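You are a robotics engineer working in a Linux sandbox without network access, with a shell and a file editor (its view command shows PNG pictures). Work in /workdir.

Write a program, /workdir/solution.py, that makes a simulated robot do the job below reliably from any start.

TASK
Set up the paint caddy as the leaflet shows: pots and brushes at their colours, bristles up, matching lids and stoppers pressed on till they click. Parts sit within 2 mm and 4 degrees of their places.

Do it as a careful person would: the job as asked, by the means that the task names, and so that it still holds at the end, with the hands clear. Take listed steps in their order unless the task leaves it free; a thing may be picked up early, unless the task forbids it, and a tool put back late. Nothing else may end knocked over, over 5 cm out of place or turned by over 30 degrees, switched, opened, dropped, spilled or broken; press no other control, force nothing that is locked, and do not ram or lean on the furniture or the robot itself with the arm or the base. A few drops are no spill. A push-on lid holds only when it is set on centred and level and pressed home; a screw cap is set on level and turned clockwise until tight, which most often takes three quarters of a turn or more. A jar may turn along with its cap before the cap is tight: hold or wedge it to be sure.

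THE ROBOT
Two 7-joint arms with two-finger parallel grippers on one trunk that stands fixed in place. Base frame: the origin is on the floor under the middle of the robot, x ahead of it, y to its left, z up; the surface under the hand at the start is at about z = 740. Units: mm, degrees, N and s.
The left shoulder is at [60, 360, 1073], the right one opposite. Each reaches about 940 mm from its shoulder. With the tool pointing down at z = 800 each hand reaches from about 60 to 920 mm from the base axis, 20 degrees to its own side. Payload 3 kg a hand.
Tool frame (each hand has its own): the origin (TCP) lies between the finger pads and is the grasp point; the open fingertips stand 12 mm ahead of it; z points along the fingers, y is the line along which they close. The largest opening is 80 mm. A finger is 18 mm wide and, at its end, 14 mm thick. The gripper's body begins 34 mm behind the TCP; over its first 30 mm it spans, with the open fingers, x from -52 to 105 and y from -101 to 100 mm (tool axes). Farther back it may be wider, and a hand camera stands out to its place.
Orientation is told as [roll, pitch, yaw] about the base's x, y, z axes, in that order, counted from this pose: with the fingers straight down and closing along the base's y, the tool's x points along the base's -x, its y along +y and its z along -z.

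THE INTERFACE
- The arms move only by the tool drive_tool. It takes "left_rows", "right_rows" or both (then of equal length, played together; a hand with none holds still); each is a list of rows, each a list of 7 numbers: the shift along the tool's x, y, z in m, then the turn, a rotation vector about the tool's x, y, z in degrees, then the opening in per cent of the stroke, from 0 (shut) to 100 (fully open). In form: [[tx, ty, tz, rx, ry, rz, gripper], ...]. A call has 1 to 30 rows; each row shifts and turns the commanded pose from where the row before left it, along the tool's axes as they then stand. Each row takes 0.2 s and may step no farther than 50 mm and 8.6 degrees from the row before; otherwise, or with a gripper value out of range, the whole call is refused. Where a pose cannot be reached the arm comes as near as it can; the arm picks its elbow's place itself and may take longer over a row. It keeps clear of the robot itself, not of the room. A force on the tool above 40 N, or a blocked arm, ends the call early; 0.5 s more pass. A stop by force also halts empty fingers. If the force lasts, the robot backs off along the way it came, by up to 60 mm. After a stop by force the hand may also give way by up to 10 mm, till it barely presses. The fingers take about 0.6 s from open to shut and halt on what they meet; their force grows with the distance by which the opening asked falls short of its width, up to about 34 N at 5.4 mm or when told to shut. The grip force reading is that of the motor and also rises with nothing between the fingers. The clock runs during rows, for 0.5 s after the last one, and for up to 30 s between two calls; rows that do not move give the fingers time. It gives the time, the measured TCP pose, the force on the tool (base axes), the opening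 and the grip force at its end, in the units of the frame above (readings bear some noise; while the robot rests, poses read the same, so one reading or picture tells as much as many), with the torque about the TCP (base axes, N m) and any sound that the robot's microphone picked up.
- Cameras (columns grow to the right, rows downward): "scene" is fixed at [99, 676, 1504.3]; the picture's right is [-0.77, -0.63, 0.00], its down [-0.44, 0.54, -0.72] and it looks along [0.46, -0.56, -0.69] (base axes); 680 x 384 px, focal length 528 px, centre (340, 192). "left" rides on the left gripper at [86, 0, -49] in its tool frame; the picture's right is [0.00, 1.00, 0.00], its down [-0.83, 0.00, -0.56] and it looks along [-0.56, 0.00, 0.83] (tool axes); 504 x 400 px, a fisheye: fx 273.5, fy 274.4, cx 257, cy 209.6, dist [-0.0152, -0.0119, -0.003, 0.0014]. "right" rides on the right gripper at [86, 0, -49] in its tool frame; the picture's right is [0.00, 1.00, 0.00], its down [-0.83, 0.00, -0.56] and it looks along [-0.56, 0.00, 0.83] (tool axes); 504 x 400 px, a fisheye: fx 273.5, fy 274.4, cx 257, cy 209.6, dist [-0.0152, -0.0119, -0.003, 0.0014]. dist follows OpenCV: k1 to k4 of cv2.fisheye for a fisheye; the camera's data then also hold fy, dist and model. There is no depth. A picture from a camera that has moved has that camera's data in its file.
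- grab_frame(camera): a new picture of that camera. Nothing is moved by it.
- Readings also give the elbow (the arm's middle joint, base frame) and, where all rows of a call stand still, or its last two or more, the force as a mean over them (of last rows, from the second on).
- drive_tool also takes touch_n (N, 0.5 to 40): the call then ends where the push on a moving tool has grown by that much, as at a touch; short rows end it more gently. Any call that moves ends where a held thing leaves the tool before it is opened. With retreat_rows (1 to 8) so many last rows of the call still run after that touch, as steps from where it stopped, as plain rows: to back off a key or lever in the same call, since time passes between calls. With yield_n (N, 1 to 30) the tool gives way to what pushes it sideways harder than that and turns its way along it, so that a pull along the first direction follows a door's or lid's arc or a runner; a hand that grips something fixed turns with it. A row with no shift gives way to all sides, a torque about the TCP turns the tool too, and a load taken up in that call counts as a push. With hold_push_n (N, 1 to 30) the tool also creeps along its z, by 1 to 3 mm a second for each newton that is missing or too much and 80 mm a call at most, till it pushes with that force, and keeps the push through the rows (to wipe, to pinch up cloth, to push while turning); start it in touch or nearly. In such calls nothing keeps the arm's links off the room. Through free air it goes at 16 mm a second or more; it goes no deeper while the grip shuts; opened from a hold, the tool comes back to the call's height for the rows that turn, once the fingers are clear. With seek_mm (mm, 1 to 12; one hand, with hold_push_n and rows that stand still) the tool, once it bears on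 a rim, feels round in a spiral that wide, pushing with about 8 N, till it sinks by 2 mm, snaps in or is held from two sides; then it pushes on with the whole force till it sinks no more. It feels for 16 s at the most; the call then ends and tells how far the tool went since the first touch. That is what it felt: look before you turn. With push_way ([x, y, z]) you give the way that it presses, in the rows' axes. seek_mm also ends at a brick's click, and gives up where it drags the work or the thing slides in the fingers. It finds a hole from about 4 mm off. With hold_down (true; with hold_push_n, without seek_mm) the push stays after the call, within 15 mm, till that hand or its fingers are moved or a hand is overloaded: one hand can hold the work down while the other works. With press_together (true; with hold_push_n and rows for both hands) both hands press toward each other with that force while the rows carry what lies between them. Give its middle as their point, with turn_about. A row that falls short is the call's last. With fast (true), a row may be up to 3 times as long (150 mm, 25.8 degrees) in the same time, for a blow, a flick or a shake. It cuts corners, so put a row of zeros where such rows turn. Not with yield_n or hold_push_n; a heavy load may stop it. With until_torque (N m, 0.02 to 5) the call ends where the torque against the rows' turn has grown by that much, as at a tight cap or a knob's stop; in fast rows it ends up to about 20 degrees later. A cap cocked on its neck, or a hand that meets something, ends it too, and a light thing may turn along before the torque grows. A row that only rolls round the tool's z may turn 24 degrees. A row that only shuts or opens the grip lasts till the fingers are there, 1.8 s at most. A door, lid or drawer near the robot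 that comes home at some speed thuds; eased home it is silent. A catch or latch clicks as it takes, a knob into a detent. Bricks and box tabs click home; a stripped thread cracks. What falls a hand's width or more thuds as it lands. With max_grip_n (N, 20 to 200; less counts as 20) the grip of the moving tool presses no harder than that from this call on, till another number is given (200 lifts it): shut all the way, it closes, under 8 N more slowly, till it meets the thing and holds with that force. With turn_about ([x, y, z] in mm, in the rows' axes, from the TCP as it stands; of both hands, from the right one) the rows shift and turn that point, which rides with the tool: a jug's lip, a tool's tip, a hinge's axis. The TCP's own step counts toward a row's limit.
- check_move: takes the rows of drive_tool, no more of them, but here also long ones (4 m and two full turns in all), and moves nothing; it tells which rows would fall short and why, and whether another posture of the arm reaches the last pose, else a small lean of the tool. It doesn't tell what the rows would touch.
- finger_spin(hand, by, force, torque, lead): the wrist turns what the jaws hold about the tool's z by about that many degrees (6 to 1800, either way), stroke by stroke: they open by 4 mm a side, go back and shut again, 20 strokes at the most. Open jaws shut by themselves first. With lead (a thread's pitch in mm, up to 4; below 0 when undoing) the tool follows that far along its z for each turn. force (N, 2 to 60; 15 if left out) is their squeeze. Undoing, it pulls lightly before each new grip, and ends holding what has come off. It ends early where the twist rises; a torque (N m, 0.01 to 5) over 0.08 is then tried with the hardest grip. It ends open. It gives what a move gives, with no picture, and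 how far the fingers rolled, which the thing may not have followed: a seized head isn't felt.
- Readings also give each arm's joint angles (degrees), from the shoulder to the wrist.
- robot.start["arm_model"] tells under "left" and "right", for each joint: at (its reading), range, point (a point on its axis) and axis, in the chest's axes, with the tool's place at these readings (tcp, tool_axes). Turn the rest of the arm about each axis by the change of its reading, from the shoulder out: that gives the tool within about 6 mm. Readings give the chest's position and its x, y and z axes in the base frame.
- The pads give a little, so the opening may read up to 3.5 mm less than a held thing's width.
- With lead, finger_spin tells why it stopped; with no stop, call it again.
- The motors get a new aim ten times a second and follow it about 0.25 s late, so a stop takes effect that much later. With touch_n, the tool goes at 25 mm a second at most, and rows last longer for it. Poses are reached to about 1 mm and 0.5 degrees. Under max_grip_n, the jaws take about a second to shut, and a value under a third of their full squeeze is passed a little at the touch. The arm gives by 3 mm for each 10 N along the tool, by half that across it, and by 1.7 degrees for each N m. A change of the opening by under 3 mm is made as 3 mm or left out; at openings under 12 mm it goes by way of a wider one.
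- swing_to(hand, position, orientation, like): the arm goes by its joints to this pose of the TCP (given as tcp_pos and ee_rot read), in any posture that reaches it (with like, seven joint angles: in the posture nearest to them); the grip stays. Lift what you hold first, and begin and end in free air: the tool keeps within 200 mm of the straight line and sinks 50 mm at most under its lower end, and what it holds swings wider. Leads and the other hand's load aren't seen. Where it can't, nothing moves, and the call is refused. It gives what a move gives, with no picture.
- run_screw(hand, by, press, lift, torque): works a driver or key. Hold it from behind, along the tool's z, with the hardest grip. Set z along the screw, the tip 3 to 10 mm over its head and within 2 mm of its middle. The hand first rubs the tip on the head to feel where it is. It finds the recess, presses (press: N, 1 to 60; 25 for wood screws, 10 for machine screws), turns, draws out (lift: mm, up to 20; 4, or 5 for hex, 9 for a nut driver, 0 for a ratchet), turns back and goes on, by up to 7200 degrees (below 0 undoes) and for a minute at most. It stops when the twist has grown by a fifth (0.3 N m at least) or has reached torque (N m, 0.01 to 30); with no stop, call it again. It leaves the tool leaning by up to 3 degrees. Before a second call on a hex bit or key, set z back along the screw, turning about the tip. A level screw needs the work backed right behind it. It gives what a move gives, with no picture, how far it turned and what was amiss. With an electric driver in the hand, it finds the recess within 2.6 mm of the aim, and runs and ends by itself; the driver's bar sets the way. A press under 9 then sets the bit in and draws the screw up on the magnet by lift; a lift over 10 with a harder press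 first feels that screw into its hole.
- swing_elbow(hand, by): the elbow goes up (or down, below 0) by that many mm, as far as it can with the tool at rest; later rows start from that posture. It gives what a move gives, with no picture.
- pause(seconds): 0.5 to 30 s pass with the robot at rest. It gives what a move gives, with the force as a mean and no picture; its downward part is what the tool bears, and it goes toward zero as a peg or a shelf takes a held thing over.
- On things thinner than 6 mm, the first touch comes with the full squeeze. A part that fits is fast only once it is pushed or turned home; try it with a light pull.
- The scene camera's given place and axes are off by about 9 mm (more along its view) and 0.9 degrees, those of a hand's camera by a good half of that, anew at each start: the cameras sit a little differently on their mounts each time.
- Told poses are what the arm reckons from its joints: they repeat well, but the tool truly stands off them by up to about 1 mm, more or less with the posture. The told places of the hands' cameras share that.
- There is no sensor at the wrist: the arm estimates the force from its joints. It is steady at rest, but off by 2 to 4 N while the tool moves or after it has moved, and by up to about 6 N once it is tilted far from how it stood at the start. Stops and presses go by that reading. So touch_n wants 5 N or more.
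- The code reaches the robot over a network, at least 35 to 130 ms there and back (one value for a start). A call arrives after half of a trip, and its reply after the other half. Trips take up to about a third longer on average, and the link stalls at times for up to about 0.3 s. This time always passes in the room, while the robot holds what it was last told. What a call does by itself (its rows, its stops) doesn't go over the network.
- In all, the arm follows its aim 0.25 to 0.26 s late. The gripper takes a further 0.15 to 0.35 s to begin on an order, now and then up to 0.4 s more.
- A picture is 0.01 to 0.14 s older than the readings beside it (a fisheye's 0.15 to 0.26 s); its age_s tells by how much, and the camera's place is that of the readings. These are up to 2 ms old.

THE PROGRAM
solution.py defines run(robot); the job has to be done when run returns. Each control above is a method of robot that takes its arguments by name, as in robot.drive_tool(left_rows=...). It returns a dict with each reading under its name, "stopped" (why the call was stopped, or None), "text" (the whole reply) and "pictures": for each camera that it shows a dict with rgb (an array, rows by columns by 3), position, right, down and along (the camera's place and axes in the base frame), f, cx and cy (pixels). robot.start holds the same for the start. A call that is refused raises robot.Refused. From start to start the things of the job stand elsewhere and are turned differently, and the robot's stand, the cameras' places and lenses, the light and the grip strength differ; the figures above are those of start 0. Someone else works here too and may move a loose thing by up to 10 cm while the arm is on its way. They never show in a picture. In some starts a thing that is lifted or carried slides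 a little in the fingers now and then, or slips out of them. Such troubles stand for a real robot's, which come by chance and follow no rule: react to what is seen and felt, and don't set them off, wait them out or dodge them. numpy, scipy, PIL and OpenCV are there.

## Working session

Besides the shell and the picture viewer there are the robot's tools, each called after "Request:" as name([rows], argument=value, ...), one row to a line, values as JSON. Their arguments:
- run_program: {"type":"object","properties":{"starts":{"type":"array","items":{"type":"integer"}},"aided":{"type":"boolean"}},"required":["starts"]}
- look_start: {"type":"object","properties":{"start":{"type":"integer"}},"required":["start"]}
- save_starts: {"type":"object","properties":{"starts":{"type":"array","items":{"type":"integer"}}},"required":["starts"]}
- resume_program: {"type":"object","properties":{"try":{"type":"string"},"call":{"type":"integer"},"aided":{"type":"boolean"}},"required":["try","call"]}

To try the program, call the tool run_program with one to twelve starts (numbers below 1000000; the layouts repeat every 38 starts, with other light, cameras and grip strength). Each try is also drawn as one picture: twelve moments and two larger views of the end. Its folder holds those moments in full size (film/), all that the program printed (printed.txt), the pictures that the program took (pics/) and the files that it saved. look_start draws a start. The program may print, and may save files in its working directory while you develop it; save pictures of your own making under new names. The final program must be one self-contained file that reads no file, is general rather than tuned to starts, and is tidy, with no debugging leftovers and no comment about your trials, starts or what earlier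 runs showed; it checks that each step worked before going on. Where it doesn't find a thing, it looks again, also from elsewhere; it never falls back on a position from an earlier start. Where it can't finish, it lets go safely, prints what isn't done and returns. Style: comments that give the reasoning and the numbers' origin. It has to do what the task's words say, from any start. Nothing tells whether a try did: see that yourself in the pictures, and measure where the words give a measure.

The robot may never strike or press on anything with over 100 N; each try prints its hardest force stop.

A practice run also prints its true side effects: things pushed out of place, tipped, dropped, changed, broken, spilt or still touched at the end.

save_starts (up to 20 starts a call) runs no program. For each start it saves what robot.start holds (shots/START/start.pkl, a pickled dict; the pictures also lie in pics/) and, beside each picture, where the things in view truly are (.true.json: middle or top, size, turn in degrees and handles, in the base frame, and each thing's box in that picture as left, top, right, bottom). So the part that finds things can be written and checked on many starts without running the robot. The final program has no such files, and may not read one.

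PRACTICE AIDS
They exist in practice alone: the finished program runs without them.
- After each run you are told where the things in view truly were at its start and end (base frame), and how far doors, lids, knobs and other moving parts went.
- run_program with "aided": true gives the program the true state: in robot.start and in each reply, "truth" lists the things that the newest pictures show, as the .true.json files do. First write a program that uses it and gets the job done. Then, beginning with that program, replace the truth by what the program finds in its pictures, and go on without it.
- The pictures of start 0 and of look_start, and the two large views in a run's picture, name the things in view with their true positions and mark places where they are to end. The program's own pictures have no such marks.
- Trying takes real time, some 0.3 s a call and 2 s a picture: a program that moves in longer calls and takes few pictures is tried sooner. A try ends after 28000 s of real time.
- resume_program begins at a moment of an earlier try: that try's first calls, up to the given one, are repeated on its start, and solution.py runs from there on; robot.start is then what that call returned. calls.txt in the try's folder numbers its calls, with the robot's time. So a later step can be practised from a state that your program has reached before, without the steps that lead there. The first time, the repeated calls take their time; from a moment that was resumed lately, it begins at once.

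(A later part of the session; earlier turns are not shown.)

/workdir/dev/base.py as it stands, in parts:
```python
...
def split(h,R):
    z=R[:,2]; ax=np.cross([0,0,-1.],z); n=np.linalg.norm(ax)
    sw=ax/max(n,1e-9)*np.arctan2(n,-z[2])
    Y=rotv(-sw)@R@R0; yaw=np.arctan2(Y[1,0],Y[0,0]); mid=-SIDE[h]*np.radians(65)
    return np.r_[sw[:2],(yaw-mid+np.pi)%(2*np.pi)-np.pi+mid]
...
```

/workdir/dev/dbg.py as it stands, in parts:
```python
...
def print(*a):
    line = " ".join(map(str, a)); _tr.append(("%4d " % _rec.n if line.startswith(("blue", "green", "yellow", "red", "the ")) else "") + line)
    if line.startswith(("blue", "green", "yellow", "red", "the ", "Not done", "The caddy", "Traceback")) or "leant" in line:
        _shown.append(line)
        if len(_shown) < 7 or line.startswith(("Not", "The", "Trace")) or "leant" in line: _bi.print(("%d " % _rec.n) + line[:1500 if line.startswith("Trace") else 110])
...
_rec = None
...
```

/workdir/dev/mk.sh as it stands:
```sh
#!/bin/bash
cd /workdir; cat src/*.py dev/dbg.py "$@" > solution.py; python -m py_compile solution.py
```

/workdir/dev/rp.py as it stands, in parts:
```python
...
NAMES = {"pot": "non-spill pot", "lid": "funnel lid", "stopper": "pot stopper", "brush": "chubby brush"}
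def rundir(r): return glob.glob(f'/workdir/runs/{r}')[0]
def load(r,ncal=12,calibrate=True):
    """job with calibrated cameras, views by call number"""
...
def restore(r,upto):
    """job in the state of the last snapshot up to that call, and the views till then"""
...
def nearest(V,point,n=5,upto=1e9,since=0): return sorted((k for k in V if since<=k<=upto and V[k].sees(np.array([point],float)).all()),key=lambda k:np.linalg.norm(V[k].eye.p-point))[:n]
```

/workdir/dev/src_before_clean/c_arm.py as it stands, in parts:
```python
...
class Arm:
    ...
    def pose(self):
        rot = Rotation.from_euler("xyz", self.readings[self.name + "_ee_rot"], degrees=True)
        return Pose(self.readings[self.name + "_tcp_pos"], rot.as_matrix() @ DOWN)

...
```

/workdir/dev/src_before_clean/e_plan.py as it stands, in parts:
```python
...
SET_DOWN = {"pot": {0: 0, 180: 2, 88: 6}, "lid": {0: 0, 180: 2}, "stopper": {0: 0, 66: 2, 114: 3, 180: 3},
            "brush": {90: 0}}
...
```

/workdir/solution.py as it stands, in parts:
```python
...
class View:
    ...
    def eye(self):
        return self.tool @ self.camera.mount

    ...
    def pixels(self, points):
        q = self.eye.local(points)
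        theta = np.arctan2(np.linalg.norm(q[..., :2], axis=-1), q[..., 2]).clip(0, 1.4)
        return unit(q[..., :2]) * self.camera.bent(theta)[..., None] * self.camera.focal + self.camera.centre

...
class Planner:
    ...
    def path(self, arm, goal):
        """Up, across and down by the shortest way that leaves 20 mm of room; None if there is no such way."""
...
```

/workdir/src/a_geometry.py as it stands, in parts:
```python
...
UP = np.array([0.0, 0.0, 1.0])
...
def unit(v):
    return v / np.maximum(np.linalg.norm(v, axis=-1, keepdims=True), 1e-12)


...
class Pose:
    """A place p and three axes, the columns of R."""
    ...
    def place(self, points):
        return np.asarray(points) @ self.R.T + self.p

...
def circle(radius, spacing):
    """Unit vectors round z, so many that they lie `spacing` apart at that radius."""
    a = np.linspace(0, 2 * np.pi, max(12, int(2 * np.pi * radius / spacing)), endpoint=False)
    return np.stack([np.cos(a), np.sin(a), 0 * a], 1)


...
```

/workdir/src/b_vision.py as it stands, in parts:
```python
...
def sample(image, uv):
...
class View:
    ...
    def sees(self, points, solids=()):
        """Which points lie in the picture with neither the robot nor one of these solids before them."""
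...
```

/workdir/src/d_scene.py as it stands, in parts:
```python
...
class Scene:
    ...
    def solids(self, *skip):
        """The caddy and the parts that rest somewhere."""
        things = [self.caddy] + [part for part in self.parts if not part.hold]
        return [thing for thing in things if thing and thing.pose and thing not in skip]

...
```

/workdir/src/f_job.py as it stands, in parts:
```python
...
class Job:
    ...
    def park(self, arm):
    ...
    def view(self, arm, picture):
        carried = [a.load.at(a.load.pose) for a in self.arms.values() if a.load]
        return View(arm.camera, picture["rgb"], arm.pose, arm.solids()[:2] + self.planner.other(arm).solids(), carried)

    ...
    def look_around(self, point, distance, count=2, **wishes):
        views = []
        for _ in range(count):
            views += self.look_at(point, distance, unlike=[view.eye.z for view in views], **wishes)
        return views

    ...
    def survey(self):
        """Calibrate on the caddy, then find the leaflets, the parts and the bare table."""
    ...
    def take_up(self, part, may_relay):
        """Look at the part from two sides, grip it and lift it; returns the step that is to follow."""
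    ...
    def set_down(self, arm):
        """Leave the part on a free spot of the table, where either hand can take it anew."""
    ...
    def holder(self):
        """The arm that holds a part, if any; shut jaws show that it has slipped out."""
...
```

```bash
cd /workdir && cp solution.py dev/final_v1.py && cat dev/rp.py && ls runs/024_start5014/pics | wc -l && ls runs/024_start5014/film && dev/mk.sh
```

```text
# replay helpers
import pickle,glob,sys,time,json,os
exec(''.join(open(f).read() for f in sorted(glob.glob('/workdir/src/*.py'))))
_o=open('/workdir/dev/off.py').read(); exec(_o[_o.index('np.set_printoptions'):])
NAMES = {"pot": "non-spill pot", "lid": "funnel lid", "stopper": "pot stopper", "brush": "chubby brush"}
def rundir(r): return glob.glob(f'/workdir/runs/{r}')[0]
def load(r,ncal=12,calibrate=True):
    """job with calibrated cameras, views by call number"""
    log=pickle.load(open(rundir(r)+'/log.pk','rb'))
    class Rb: start=log[0][2]
    job=Job(Rb); rd=job.arms['left'].readings; V={}; TR={}
    first=[job.view(a,Rb.start['pictures'][a.name]) for a in job.arms.values()]
    for n,(name,k,rep) in enumerate(log):
        if name=='grab_frame': V[n]=job.view(job.arms[k['camera']],rep['pictures'][k['camera']]); V[n].truth=rep.get('truth'); V[n].hand=k['camera']; V[n].state=dict(rd)
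        elif name!='check_move' and not isinstance(rep,str): rd.update(rep)
    vs=list(V.values())[:ncal]
    if calibrate:
        cad=job.scene.caddy=Caddy(max((search_caddy(v,776) for v in vs[:2]),key=lambda m:m[0])[1])
        for sp in ([10,8,6],[4,3],[2,1.5,1]): fit(cad,vs,[],sp,[20,20,5,3,3,5],calibrate=True)
    job.first=first
    return job,V,log

def restore(r,upto):
    """job in the state of the last snapshot up to that call, and the views till then"""
    log=pickle.load(open(rundir(r)+'/log.pk','rb')); S=pickle.load(open(rundir(r)+'/snaps.pk','rb'))
    class Rb: start=log[0][2]
    job=Job(Rb); rd=job.readings; s=job.scene; V={}
    P=lambda x: None if x is None else Pose(*x)
    job.first=[job.view(a,Rb.start['pictures'][a.name]) for a in job.arms.values()]
    for n,(name,k,rep) in enumerate(log[:upto+1]):
        if name not in('check_move','grab_frame') and not isinstance(rep,str): rd.update(rep)
        if n in S:
            d=S[n]; s.caddy=Caddy(P(d['caddy'])) if d['caddy'] else None; s.leaflet_x=d['leaflet']; s.rack=[Boxes(RACK,P(x)) for x in d['rack']]
            s.bare=np.unpackbits(d['bare'])[:s.bare.size].reshape(s.bare.shape)>0
            for p,(a,b,c,e) in zip(s.parts,d['parts']): p.pose,p.hold,p.home,p.placing=P(a),P(b),c,e
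            for h,a in job.arms.items(): a.camera.mount=P(d['mounts'][h]); a.opening=d['openings'][h]; a.load=None if d['loads'][h] is None else s.parts[d['loads'][h]]
        if name=='grab_frame': V[n]=job.view(job.arms[k['camera']],rep['pictures'][k['camera']]); V[n].truth=rep.get('truth'); V[n].hand=k['camera']
    return job,V,log
def crops(views,p,others=(),sc=4,size=300):
    return [draw(v,[p],others,sc,size) for v in views]+[cv2.getRectSubPix(draw(v,[],(),sc),(size,size),tuple(map(float,(v.pixels(p.middle)+.5)*sc))) for v in views]
def nearest(V,point,n=5,upto=1e9,since=0): return sorted((k for k in V if since<=k<=upto and V[k].sees(np.array([point],float)).all()),key=lambda k:np.linalg.norm(V[k].eye.p-point))[:n]
380
00_0s.png
01_51s.png
02_116s.png
03_170s.png
04_241s.png
05_342s.png
06_533s.png
07_739s.png
08_910s.png
09_1065s.png
10_1317s.png
11_1507s.png
```

Request:
run_program(starts=[5014,5015], aided=true)

```text
start 5014: the program ran to its end; ended at 1025 s after 658 calls; force stops 0; side effects: none; picture: runs/025_start5014/film.png
truly, at the start (base frame, mm): paint caddy middle [630.0, 205.0, 761.0], turned -90.0 degrees; non-spill pot middle [705.0, 427.0, 775.0], turned -90.0 degrees; chubby brush middle [789.0, 228.0, 764.0], turned -90.0 degrees; non-spill pot middle [562.0, 430.0, 775.0], turned 25.0 degrees; chubby brush middle [789.0, 136.0, 764.0], turned -90.0 degrees; non-spill pot middle [731.0, 506.0, 775.0], turned 57.0 degrees; chubby brush middle [789.0, 182.0, 764.0], turned -90.0 degrees; non-spill pot middle [594.0, 547.0, 775.0], turned -30.0 degrees; chubby brush middle [789.0, 274.0, 764.0], turned -90.0 degrees; funnel lid middle [611.0, -136.0, 753.0], turned -151.0 degrees; pot stopper middle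 [795.0, -5.0, 758.0], turned 0.0 degrees; funnel lid middle [741.0, -114.0, 753.0], turned 57.0 degrees; pot stopper middle [807.0, 53.0, 758.0], turned 104.0 degrees; funnel lid middle [508.0, 26.0, 747.0], turned -107.0 degrees; pot stopper middle [829.0, 363.0, 758.0], turned -129.0 degrees; funnel lid middle [705.0, -17.0, 753.0], turned 0.0 degrees
truly, at the end (base frame, mm): paint caddy middle [631.0, 205.0, 761.0], turned -90.0 degrees; non-spill pot middle [615.0, 320.0, 783.0], turned -71.0 degrees; chubby brush middle [673.0, 319.0, 821.0], turned -30.0 degrees; non-spill pot middle [614.0, 244.0, 783.0], turned 42.0 degrees; chubby brush middle [673.0, 244.0, 821.0], turned -153.0 degrees; non-spill pot middle [614.0, 168.0, 783.0], turned 70.0 degrees; chubby brush middle [673.0, 167.0, 821.0], turned -121.0 degrees; non-spill pot middle [614.0, 92.0, 783.0], turned 69.0 degrees; chubby brush middle [672.0, 91.0, 821.0], turned 149.0 degrees; funnel lid middle [615.0, 320.0, 808.0], turned 77.0 degrees; pot stopper middle [615.0, 320.0, 817.0], turned 36.0 degrees; funnel lid middle [614.0, 244.0, 808.0], turned -3.0 degrees; pot stopper middle [614.0, 244.0, 817.0], turned 117.0 degrees; funnel lid middle [614.0, 168.0, 808.0], turned -157.0 degrees; pot stopper middle [614.0, 168.0, 817.0], turned -121.0 degrees; funnel lid middle [614.0, 92.0, 808.0], turned 147.0 degrees
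355 yellow stopper: the left arm was stopped: stopped in row 5 (left hand): the held thing left the tool; the comm
356 yellow stopper: it has slipped out of the fingers
658 The caddy is set up.

start 5015: the program ran to its end; ended at 1096 s after 710 calls; force stops 0; side effects: none; picture: runs/025_start5015/film.png
truly, at the start (base frame, mm): paint caddy middle [580.0, 55.0, 761.0], turned -90.0 degrees; non-spill pot middle [655.0, 277.0, 775.0], turned -90.0 degrees; chubby brush middle [739.0, 78.0, 764.0], turned -90.0 degrees; non-spill pot middle [489.0, 287.0, 772.0], turned -174.0 degrees; chubby brush middle [739.0, -14.0, 764.0], turned -90.0 degrees; non-spill pot middle [717.0, 385.0, 775.0], turned 50.0 degrees; chubby brush middle [739.0, 32.0, 764.0], turned -90.0 degrees; non-spill pot middle [571.0, 407.0, 775.0], turned -10.0 degrees; chubby brush middle [739.0, 124.0, 764.0], turned -90.0 degrees; funnel lid middle [596.0, -300.0, 753.0], turned -3.0 degrees; pot stopper middle [766.0, -149.0, 758.0], turned -105.0 degrees; funnel lid middle [693.0, -297.0, 753.0], turned 172.0 degrees; pot stopper middle [745.0, -90.0, 758.0], turned 0.0 degrees; funnel lid middle [498.0, -192.0, 752.0], turned 99.0 degrees; pot stopper middle [745.0, 200.0, 758.0], turned 0.0 degrees; funnel lid middle [675.0, -169.0, 753.0], turned -121.0 degrees
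truly, at the end (base frame, mm): paint caddy middle [581.0, 55.0, 761.0], turned -90.0 degrees; non-spill pot middle [565.0, 169.0, 783.0], turned -170.0 degrees; chubby brush middle [623.0, 169.0, 821.0], turned 171.0 degrees; non-spill pot middle [565.0, 93.0, 783.0], turned -44.0 degrees; chubby brush middle [623.0, 93.0, 821.0], turned -17.0 degrees; non-spill pot middle [565.0, 17.0, 783.0], turned -71.0 degrees; chubby brush middle [623.0, 18.0, 821.0], turned -43.0 degrees; non-spill pot middle [565.0, -59.0, 783.0], turned -116.0 degrees; chubby brush middle [623.0, -58.0, 821.0], turned 171.0 degrees; funnel lid middle [565.0, 169.0, 808.0], turned 37.0 degrees; pot stopper middle [565.0, 169.0, 817.0], turned 91.0 degrees; funnel lid middle [565.0, 93.0, 808.0], turned -77.0 degrees; pot stopper middle [565.0, 93.0, 817.0], turned -74.0 degrees; funnel lid middle [565.0, 17.0, 808.0], turned -39.0 degrees; pot stopper middle [565.0, 17.0, 817.0], turned -39.0 degrees; funnel lid middle [565.0, -59.0, 808.0], turned 95.0 degrees
72 blue pot: the left arm was stopped: stopped in row 7 (left hand): the held thing left the tool; the commanded 
73 blue pot: it has slipped out of the fingers
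119 green pot: the left arm was stopped: stopped in row 4 (left hand): the held thing left the tool; the commanded
120 green pot: it has slipped out of the fingers
206 red pot: it is not where it was
228 red pot: the left arm was stopped: stopped in row 6 (left hand): the held thing left the tool; the commanded p
710 The caddy is set up.
```

```bash
cd /workdir && cp dev/final_v1.py solution.py && python - <<'E'
import glob,os,cv2,numpy as np,json
d='runs/024_start5015'
calls=[l.split() for l in open(d+'/calls.txt')]
print(calls[:2])
fs=sorted(glob.glob(d+'/pics/*.png'),key=lambda f:int(os.path.basename(f).split('_')[0]))
print(len(fs)); print([os.path.basename(f)[:-4] for f in fs[20:80]])
print([ (c[0],c[1]) for c in calls if c[-1]=='pause'])
print(open(fs[30][:-3]+'json').read()[:600])
g=[c[0] for c in calls if c[-1]=='grab_frame']; print(len(g), g[17:77])
E
```

```text
[['1', '0.7', 's', 'check_move'], ['2', '3.8', 's', 'drive_tool']]
146
['077_left', '088_left', '097_left', '102_left', '107_left', '117_left', '121_right', '132_left', '139_right', '142_right', '157_right', '160_right', '167_left', '170_left', '184_left', '185_right', '188_right', '204_right', '208_left', '222_right', '225_left', '239_right', '243_right', '252_right', '255_left', '270_right', '273_left', '298_left', '302_left', '305_left', '308_left', '311_left', '316_left', '320_left', '331_left', '334_left', '342_left', '345_left', '356_left', '359_left', '364_left', '367_left', '376_left', '385_left', '389_left', '392_left', '404_left', '405_right', '418_right', '421_left', '432_right', '436_right', '439_right', '448_right', '460_right', '467_left', '470_left', '480_left', '490_left', '496_right']
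[('129', '212.6'), ('189', '322.4'), ('196', '331.6'), ('233', '405.9'), ('249', '447.6'), ('275', '488.1'), ('289', '510.1'), ('313', '543.1'), ('699', '1136.3')]
{"position": [354.3, 180.2, 1025.7], "right": [-0.5009, 0.8655, 0.0028], "down": [0.7572, 0.4368, 0.4856], "along": [0.419, 0.2454, -0.8741], "f": 273.5, "cx": 257.0, "cy": 209.6, "fy": 274.4, "dist": [-0.0152, -0.0119, -0.003, 0.0014], "model": "fisheye", "age_s": 0.238}
143 ['64', '73', '81', '85', '89', '98', '101', '111', '117', '120', '133', '136', '142', '145', '157', '158', '161', '176', '179', '192', '195', '208', '211', '220', '223', '236', '239', '262', '265', '268', '271', '274', '279', '282', '293', '296', '303', '306', '317', '320', '324', '327', '336', '344', '348', '351', '363', '364', '376', '379', '389', '393', '396', '405', '416', '423', '426', '435', '445', '451']
```

```bash
cd /workdir && python - <<'E'
import glob,os,cv2,numpy as np,json
d='runs/024_start5015'
fs=sorted(glob.glob(d+'/pics/*.png'),key=lambda f:int(os.path.basename(f).split('_')[0]))
sel=fs[26:46]
ims=[]
for f in sel:
    im=cv2.imread(f)[90:350,112:402].copy(); cv2.putText(im,os.path.basename(f)[:-4],(4,16),0,0.55,(0,255,255),2); ims.append(im)
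cv2.imwrite('v/a.png',np.vstack([np.hstack(ims[i:i+5]) for i in range(0,20,5)]))
E
```

```text
(no output)
```

View /workdir/v/a.png

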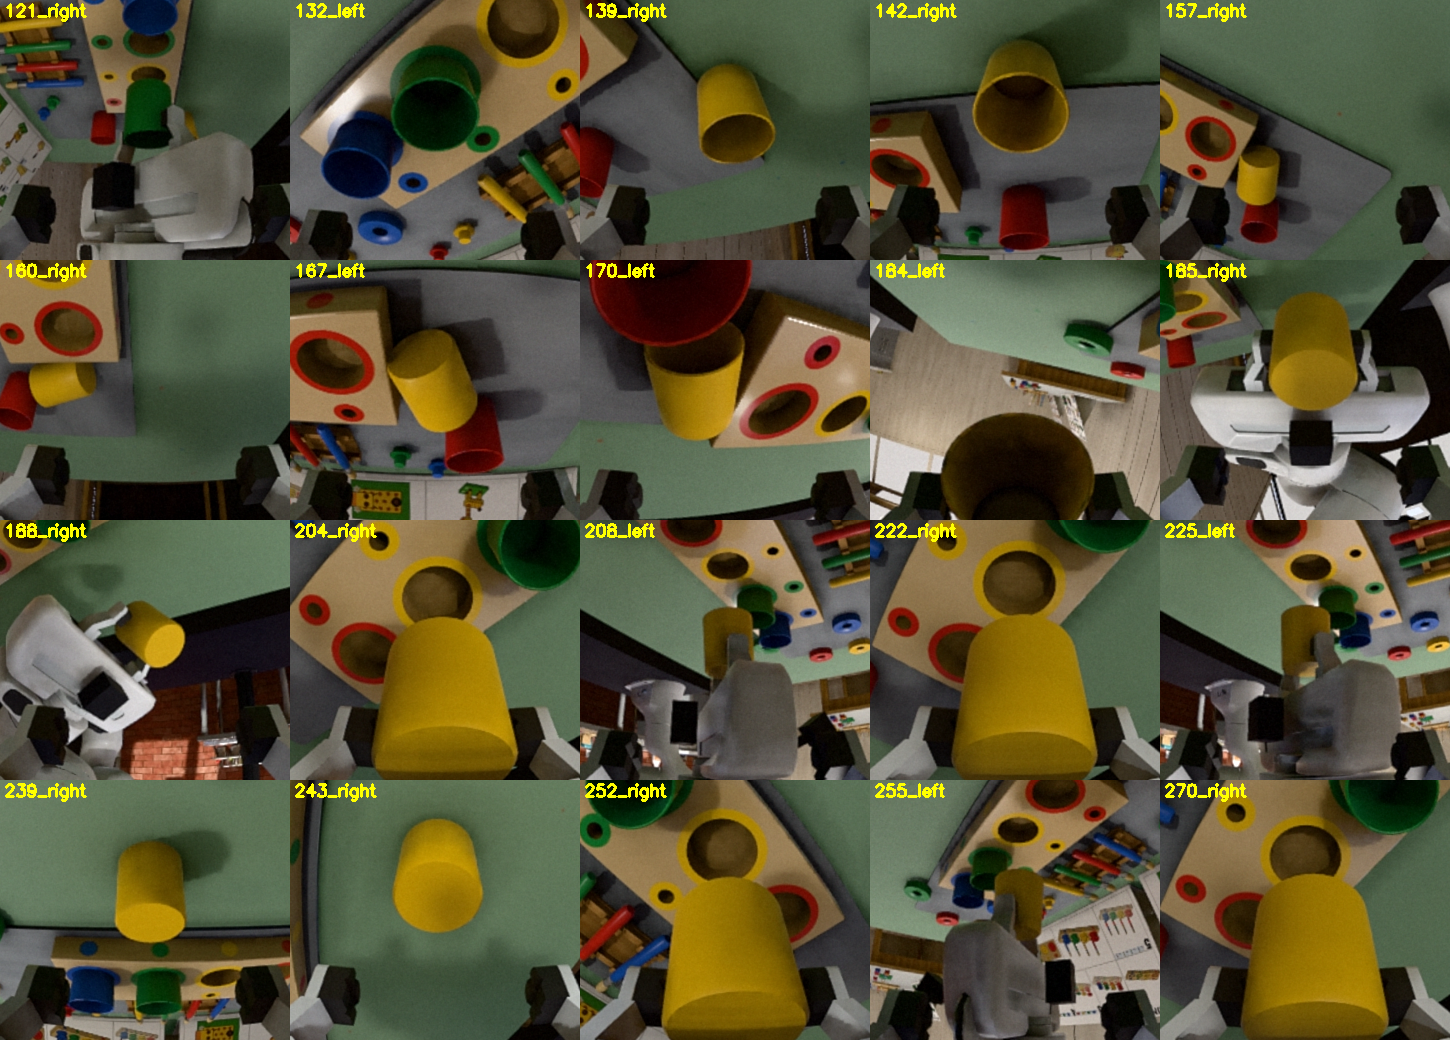

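```bash
cd /workdir && cat > dev/sc_flip.py <<'E'

def _scenario(robot):
    job = Job(robot); job.survey(); s = job.scene
    saved = dict(SET_DOWN["lid"]); SET_DOWN["lid"] = {180: 0}
    for colour in ("green", "yellow"):
        part = s.part("lid", colour)
        job.take_up(part, False)
        for _ in range(3):
            if job.holder(): job.set_down(job.holder())
        print("the flipped lid", part.middle, part.pose.z, _rec.n)
        job.look_around(part.middle, 200, 3)
        job.look_around(part.middle, 320, 2)
    for arm in job.arms.values(): job.park(arm)
_run = _scenario
E
dev/mk.sh dev/sc_flip.py
```

```text
(no output)
```

Request:
run_program(starts=[39], aided=true)

```text
start 39: the program ran to its end; ended at 178 s after 107 calls; force stops 0; side effects: none; picture: runs/026_start39/film.png
truly, at the start (base frame, mm): paint caddy middle [580.0, 105.0, 761.0], turned -90.0 degrees; non-spill pot middle [655.0, 327.0, 775.0], turned -90.0 degrees; chubby brush middle [739.0, 128.0, 764.0], turned -90.0 degrees; non-spill pot middle [525.0, 342.0, 775.0], turned -123.0 degrees; chubby brush middle [739.0, 36.0, 764.0], turned -90.0 degrees; non-spill pot middle [720.0, 408.0, 775.0], turned -48.0 degrees; chubby brush middle [739.0, 82.0, 764.0], turned -90.0 degrees; non-spill pot middle [616.0, 429.0, 775.0], turned 115.0 degrees; chubby brush middle [739.0, 174.0, 764.0], turned -90.0 degrees; funnel lid middle [545.0, -223.0, 753.0], turned -115.0 degrees; pot stopper middle [741.0, -85.0, 758.0], turned 85.0 degrees; funnel lid middle [708.0, -257.0, 753.0], turned -88.0 degrees; pot stopper middle [806.0, -19.0, 758.0], turned -29.0 degrees; funnel lid middle [539.0, -105.0, 753.0], turned 117.0 degrees; pot stopper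 middle [798.0, 266.0, 758.0], turned 53.0 degrees; funnel lid middle [655.0, -117.0, 753.0], turned 0.0 degrees
truly, at the end (base frame, mm): paint caddy middle [580.0, 105.0, 761.0], turned -90.0 degrees; non-spill pot middle [655.0, 327.0, 775.0], turned -90.0 degrees; chubby brush middle [739.0, 128.0, 764.0], turned -90.0 degrees; non-spill pot middle [525.0, 342.0, 775.0], turned -123.0 degrees; chubby brush middle [739.0, 36.0, 764.0], turned -90.0 degrees; non-spill pot middle [720.0, 408.0, 775.0], turned -48.0 degrees; chubby brush middle [739.0, 82.0, 764.0], turned -90.0 degrees; non-spill pot middle [616.0, 429.0, 775.0], turned 115.0 degrees; chubby brush middle [739.0, 174.0, 764.0], turned -90.0 degrees; funnel lid middle [545.0, -223.0, 753.0], turned -115.0 degrees; pot stopper middle [741.0, -85.0, 758.0], turned 85.0 degrees; funnel lid middle [708.0, -257.0, 753.0], turned -88.0 degrees; pot stopper middle [806.0, -19.0, 758.0], turned -29.0 degrees; funnel lid middle [431.0, 0.0, 747.0], turned -88.0 degrees; pot stopper middle [798.0, 266.0, 758.0], turned 53.0 degrees; funnel lid middle [655.0, -117.0, 753.0], turned 0.0 degrees
92 the flipped lid [429.9  -0.8 747.1] [-0.  0. -1.] 92
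107 Traceback (most recent call last):
  File "solution.py", line 1826, in run
    try: _run(_rec)
         ~~~~^^^^^^
  File "solution.py", line 1836, in _scenario
    job.take_up(part, False)
    ~~~~~~~~~~~^^^^^^^^^^^^^
  File "solution.py", line 1462, in take_up
    plan = self.planner.pick(part, may_relay)
  File "solution.py", line 1797, in g
    t = _time.process_time(); r = orig(self, *a, **k); f(self, r, _time.process_time() - t, *a, **k); return r
                                  ~~~~^^^^^^^^^^^^^^^
  File "solution.py", line 1208, in pick
    for grip, (cost, tool) in self.stances(arm, part, part.pose, options).items() if tool]
                              ~~~~~~~~~~~~^^^^^^^^^^^^^^^^^^^^^^^^^^^^^^^
  File "solution.py", line 1117, in stances
    upright = x_up(pose)
  File "solution.py", line 778, in x_up
    return pose.spun(np.arctan2(pose.R[2, 1], pose.R[2, 0]))
           ^^^^^^^^^
AttributeError: 'NoneType' object has no attribute 'spun'
```

```bash
cd /workdir && cp dev/final_v1.py solution.py && cd dev && python - <<'E'
exec(open('rp.py').read())
job,V,log=restore('026_start39',107)
def crop(v,p,n):
    c=v.pixels(np.array(p,float)); r=38*273/np.linalg.norm(v.eye.p-p)
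    M=np.array([[110/r,0,110-c[0]*110/r],[0,110/r,110-c[1]*110/r]])
    im=cv2.warpAffine(v.rgb,M,(220,220),flags=cv2.INTER_CUBIC); im=(im/np.percentile(im,99)*255).clip(0,255).astype('u1')[...,::-1].copy()
    cv2.putText(im,str(n),(3,14),0,.5,(0,255,255),1); return im
a=[crop(V[n],(431,0,747),n) for n in V if n>92][:5]
b=[crop(V[n],(539,-105,753),n) for n in nearest(V,(539,-105,753),5,upto=62)]
cv2.imwrite('/workdir/v/a.png',np.vstack([np.hstack(a),np.hstack(b)]))
E
```

```text
(no output)
```

View /workdir/v/a.png

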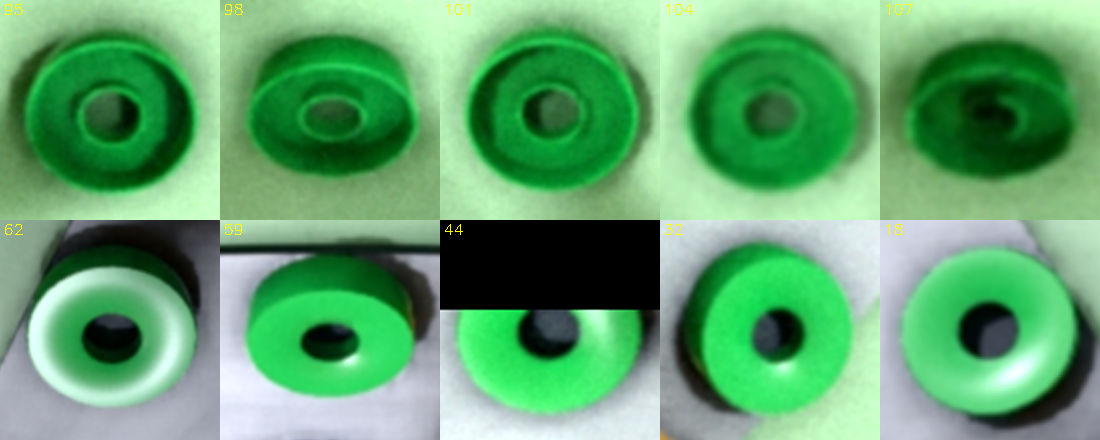

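```bash
cd /workdir/dev && cat > t25.py <<'E'
exec(open('rp.py').read())
def rings(part,h,view,others):
    out=part.pose.z if h else -part.pose.z
    c=part.pose.place(h*UP); cos=unit(view.eye.p-c)@out; d=np.linalg.norm(view.eye.p-c)
    if cos<0.3 or d>330: return None
    R=part.cones[-1][1] if h else part.cones[0][0]
    P=part.pose.place(np.array([circle(24,3)*(R-k) for k in range(0,14)])+h*UP)
    seen=view.sees(P.reshape(-1,3),others).reshape(P.shape[:2])
    if seen.mean()<0.6: return None
    return cos,d,sample(view.rgb,view.pixels(P)).astype('f2'),seen
def collect(r):
    log=pickle.load(open(rundir(r)+'/log.pk','rb')); S=pickle.load(open(rundir(r)+'/snaps.pk','rb'))
    job,V,log=restore(r,min(len(log)-1,330)); s=job.scene; out=[]
    keys=sorted(S)
    for n,v in V.items():
        later=[k for k in keys if k>n]
        if n<45 or not later or not v.truth: continue
        d=S[n]
        for p,(a,b,c,e) in zip(s.parts,d['parts']): p.pose=Pose(*a) if a else None; p.hold=Pose(*b) if b else None; p.home=c
        for p in s.parts:
            if p.kind not in('pot','lid') or not p.pose or p.hold or p.home: continue
            T=[t for t in v.truth if t['name']==NAMES[p.kind] and np.linalg.norm(p.middle-t['centre'])<2.5]
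            if not T: continue
            for h in (0,p.length):
                x=rings(p,h,v,s.solids(p))
                if x: out.append((r,n,p.kind,p.colour,(h>0)==(p.kind=='pot'),T[0]['tilt'])+x)
    return out
if __name__=='__main__':
    old=pickle.load(open('ends.pk','rb')) if os.path.exists('ends.pk') else []
    for r in sys.argv[1:]: old=[o for o in old if o[0]!=r]+collect(r)
    pickle.dump(old,open('ends.pk','wb')); print(len(old))
E
python t25.py $(cd ../runs; ls -d 017_* 018_* 019_* 020_* 025_* 026_*) 2>&1 | tail -3
cat > t26.py <<'E'
import pickle,numpy as np
D=pickle.load(open('ends.pk','rb'))
def metrics(rgb,seen):
    lin=(rgb.astype('f4')/255)**2.2; ch=np.log(np.ptp(lin,axis=-1)+0.002); mx=np.log(lin.max(-1)+0.002)
    o={}
    for nm,x in(('ch',ch),('mx',mx)):
        v=x[[4,6,9]][seen[[4,6,9]]]
        o[nm+'50-10']=np.median(v)-np.percentile(v,10); o[nm+'90-10']=np.percentile(v,90)-np.percentile(v,10)
        ok=seen[:7].all(0)
        o[nm+'rim']=np.percentile((x[1:3].max(0)-x[4:7].mean(0))[ok],75) if ok.sum()>5 else np.nan
        o[nm+'rim50']=np.percentile((x[1:3].max(0)-x[4:7].mean(0))[ok],50) if ok.sum()>5 else np.nan
    return o
for kind in('pot','lid'):
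  for hollow in(True,False):
    M=[metrics(d[8],d[9]) for d in D if d[2]==kind and d[4]==hollow and d[7]<260 and d[6]>0.45]
    if M:
        print(kind,'hollow' if hollow else 'closed',len(M))
        for k in M[0]: print('   ',k.ljust(8),np.nanpercentile([m[k] for m in M],[0,1,5,50,95,99,100]).round(2))
E
python t26.py
```

```text
1682
pot hollow 603
    ch50-10  [0.35 0.46 0.56 0.95 1.95 2.2  2.47]
    ch90-10  [0.8  0.88 1.01 1.71 2.8  3.04 3.2 ]
    chrim    [0.51 0.7  0.88 1.71 2.54 2.76 3.15]
    chrim50  [0.31 0.37 0.47 0.92 1.57 1.85 2.08]
    mx50-10  [0.35 0.46 0.56 0.95 1.95 2.2  2.47]
    mx90-10  [0.8  0.88 1.01 1.71 2.8  3.04 3.2 ]
    mxrim    [0.62 0.73 0.94 1.73 2.57 2.78 3.19]
    mxrim50  [0.32 0.41 0.52 0.97 1.59 1.93 2.12]
pot closed 3
    ch50-10  [0.28 0.28 0.28 0.35 0.39 0.39 0.39]
    ch90-10  [0.52 0.52 0.52 0.53 0.56 0.56 0.57]
    chrim    [0.06 0.06 0.07 0.15 0.26 0.26 0.27]
    chrim50  [-0.01 -0.01 -0.01  0.    0.01  0.02  0.02]
    mx50-10  [0.28 0.28 0.28 0.35 0.39 0.39 0.39]
    mx90-10  [0.52 0.52 0.52 0.53 0.56 0.57 0.57]
    mxrim    [0.07 0.07 0.08 0.15 0.26 0.26 0.27]
    mxrim50  [-0.01 -0.01 -0.01  0.01  0.02  0.02  0.02]
lid hollow 3
    ch50-10  [0.66 0.67 0.68 0.85 1.15 1.17 1.18]
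    ch90-10  [1.3  1.3  1.31 1.39 1.7  1.73 1.74]
    chrim    [0.74 0.75 0.78 1.17 1.61 1.65 1.66]
    chrim50  [0.56 0.56 0.57 0.6  0.76 0.77 0.77]
    mx50-10  [0.66 0.67 0.68 0.85 1.15 1.18 1.18]
    mx90-10  [1.3  1.3  1.31 1.4  1.71 1.73 1.74]
    mxrim    [0.8  0.81 0.84 1.19 1.67 1.72 1.73]
    mxrim50  [0.58 0.58 0.58 0.63 0.78 0.8  0.8 ]
lid closed 600
    ch50-10  [0.02 0.03 0.04 0.08 0.73 1.28 1.85]
    ch90-10  [0.04 0.06 0.07 0.13 0.94 1.35 1.89]
    chrim    [-0.19 -0.15 -0.11 -0.02  0.04  0.07  0.11]
    chrim50  [-0.96 -0.32 -0.21 -0.06  0.    0.03  0.05]
    mx50-10  [0.01 0.03 0.04 0.11 0.8  1.38 1.94]
    mx90-10  [0.03 0.06 0.07 0.28 1.01 1.41 2.05]
    mxrim    [-0.18 -0.14 -0.11 -0.    0.17  0.27  0.43]
    mxrim50  [-1.01 -0.33 -0.22 -0.06  0.01  0.04  0.1 ]
```

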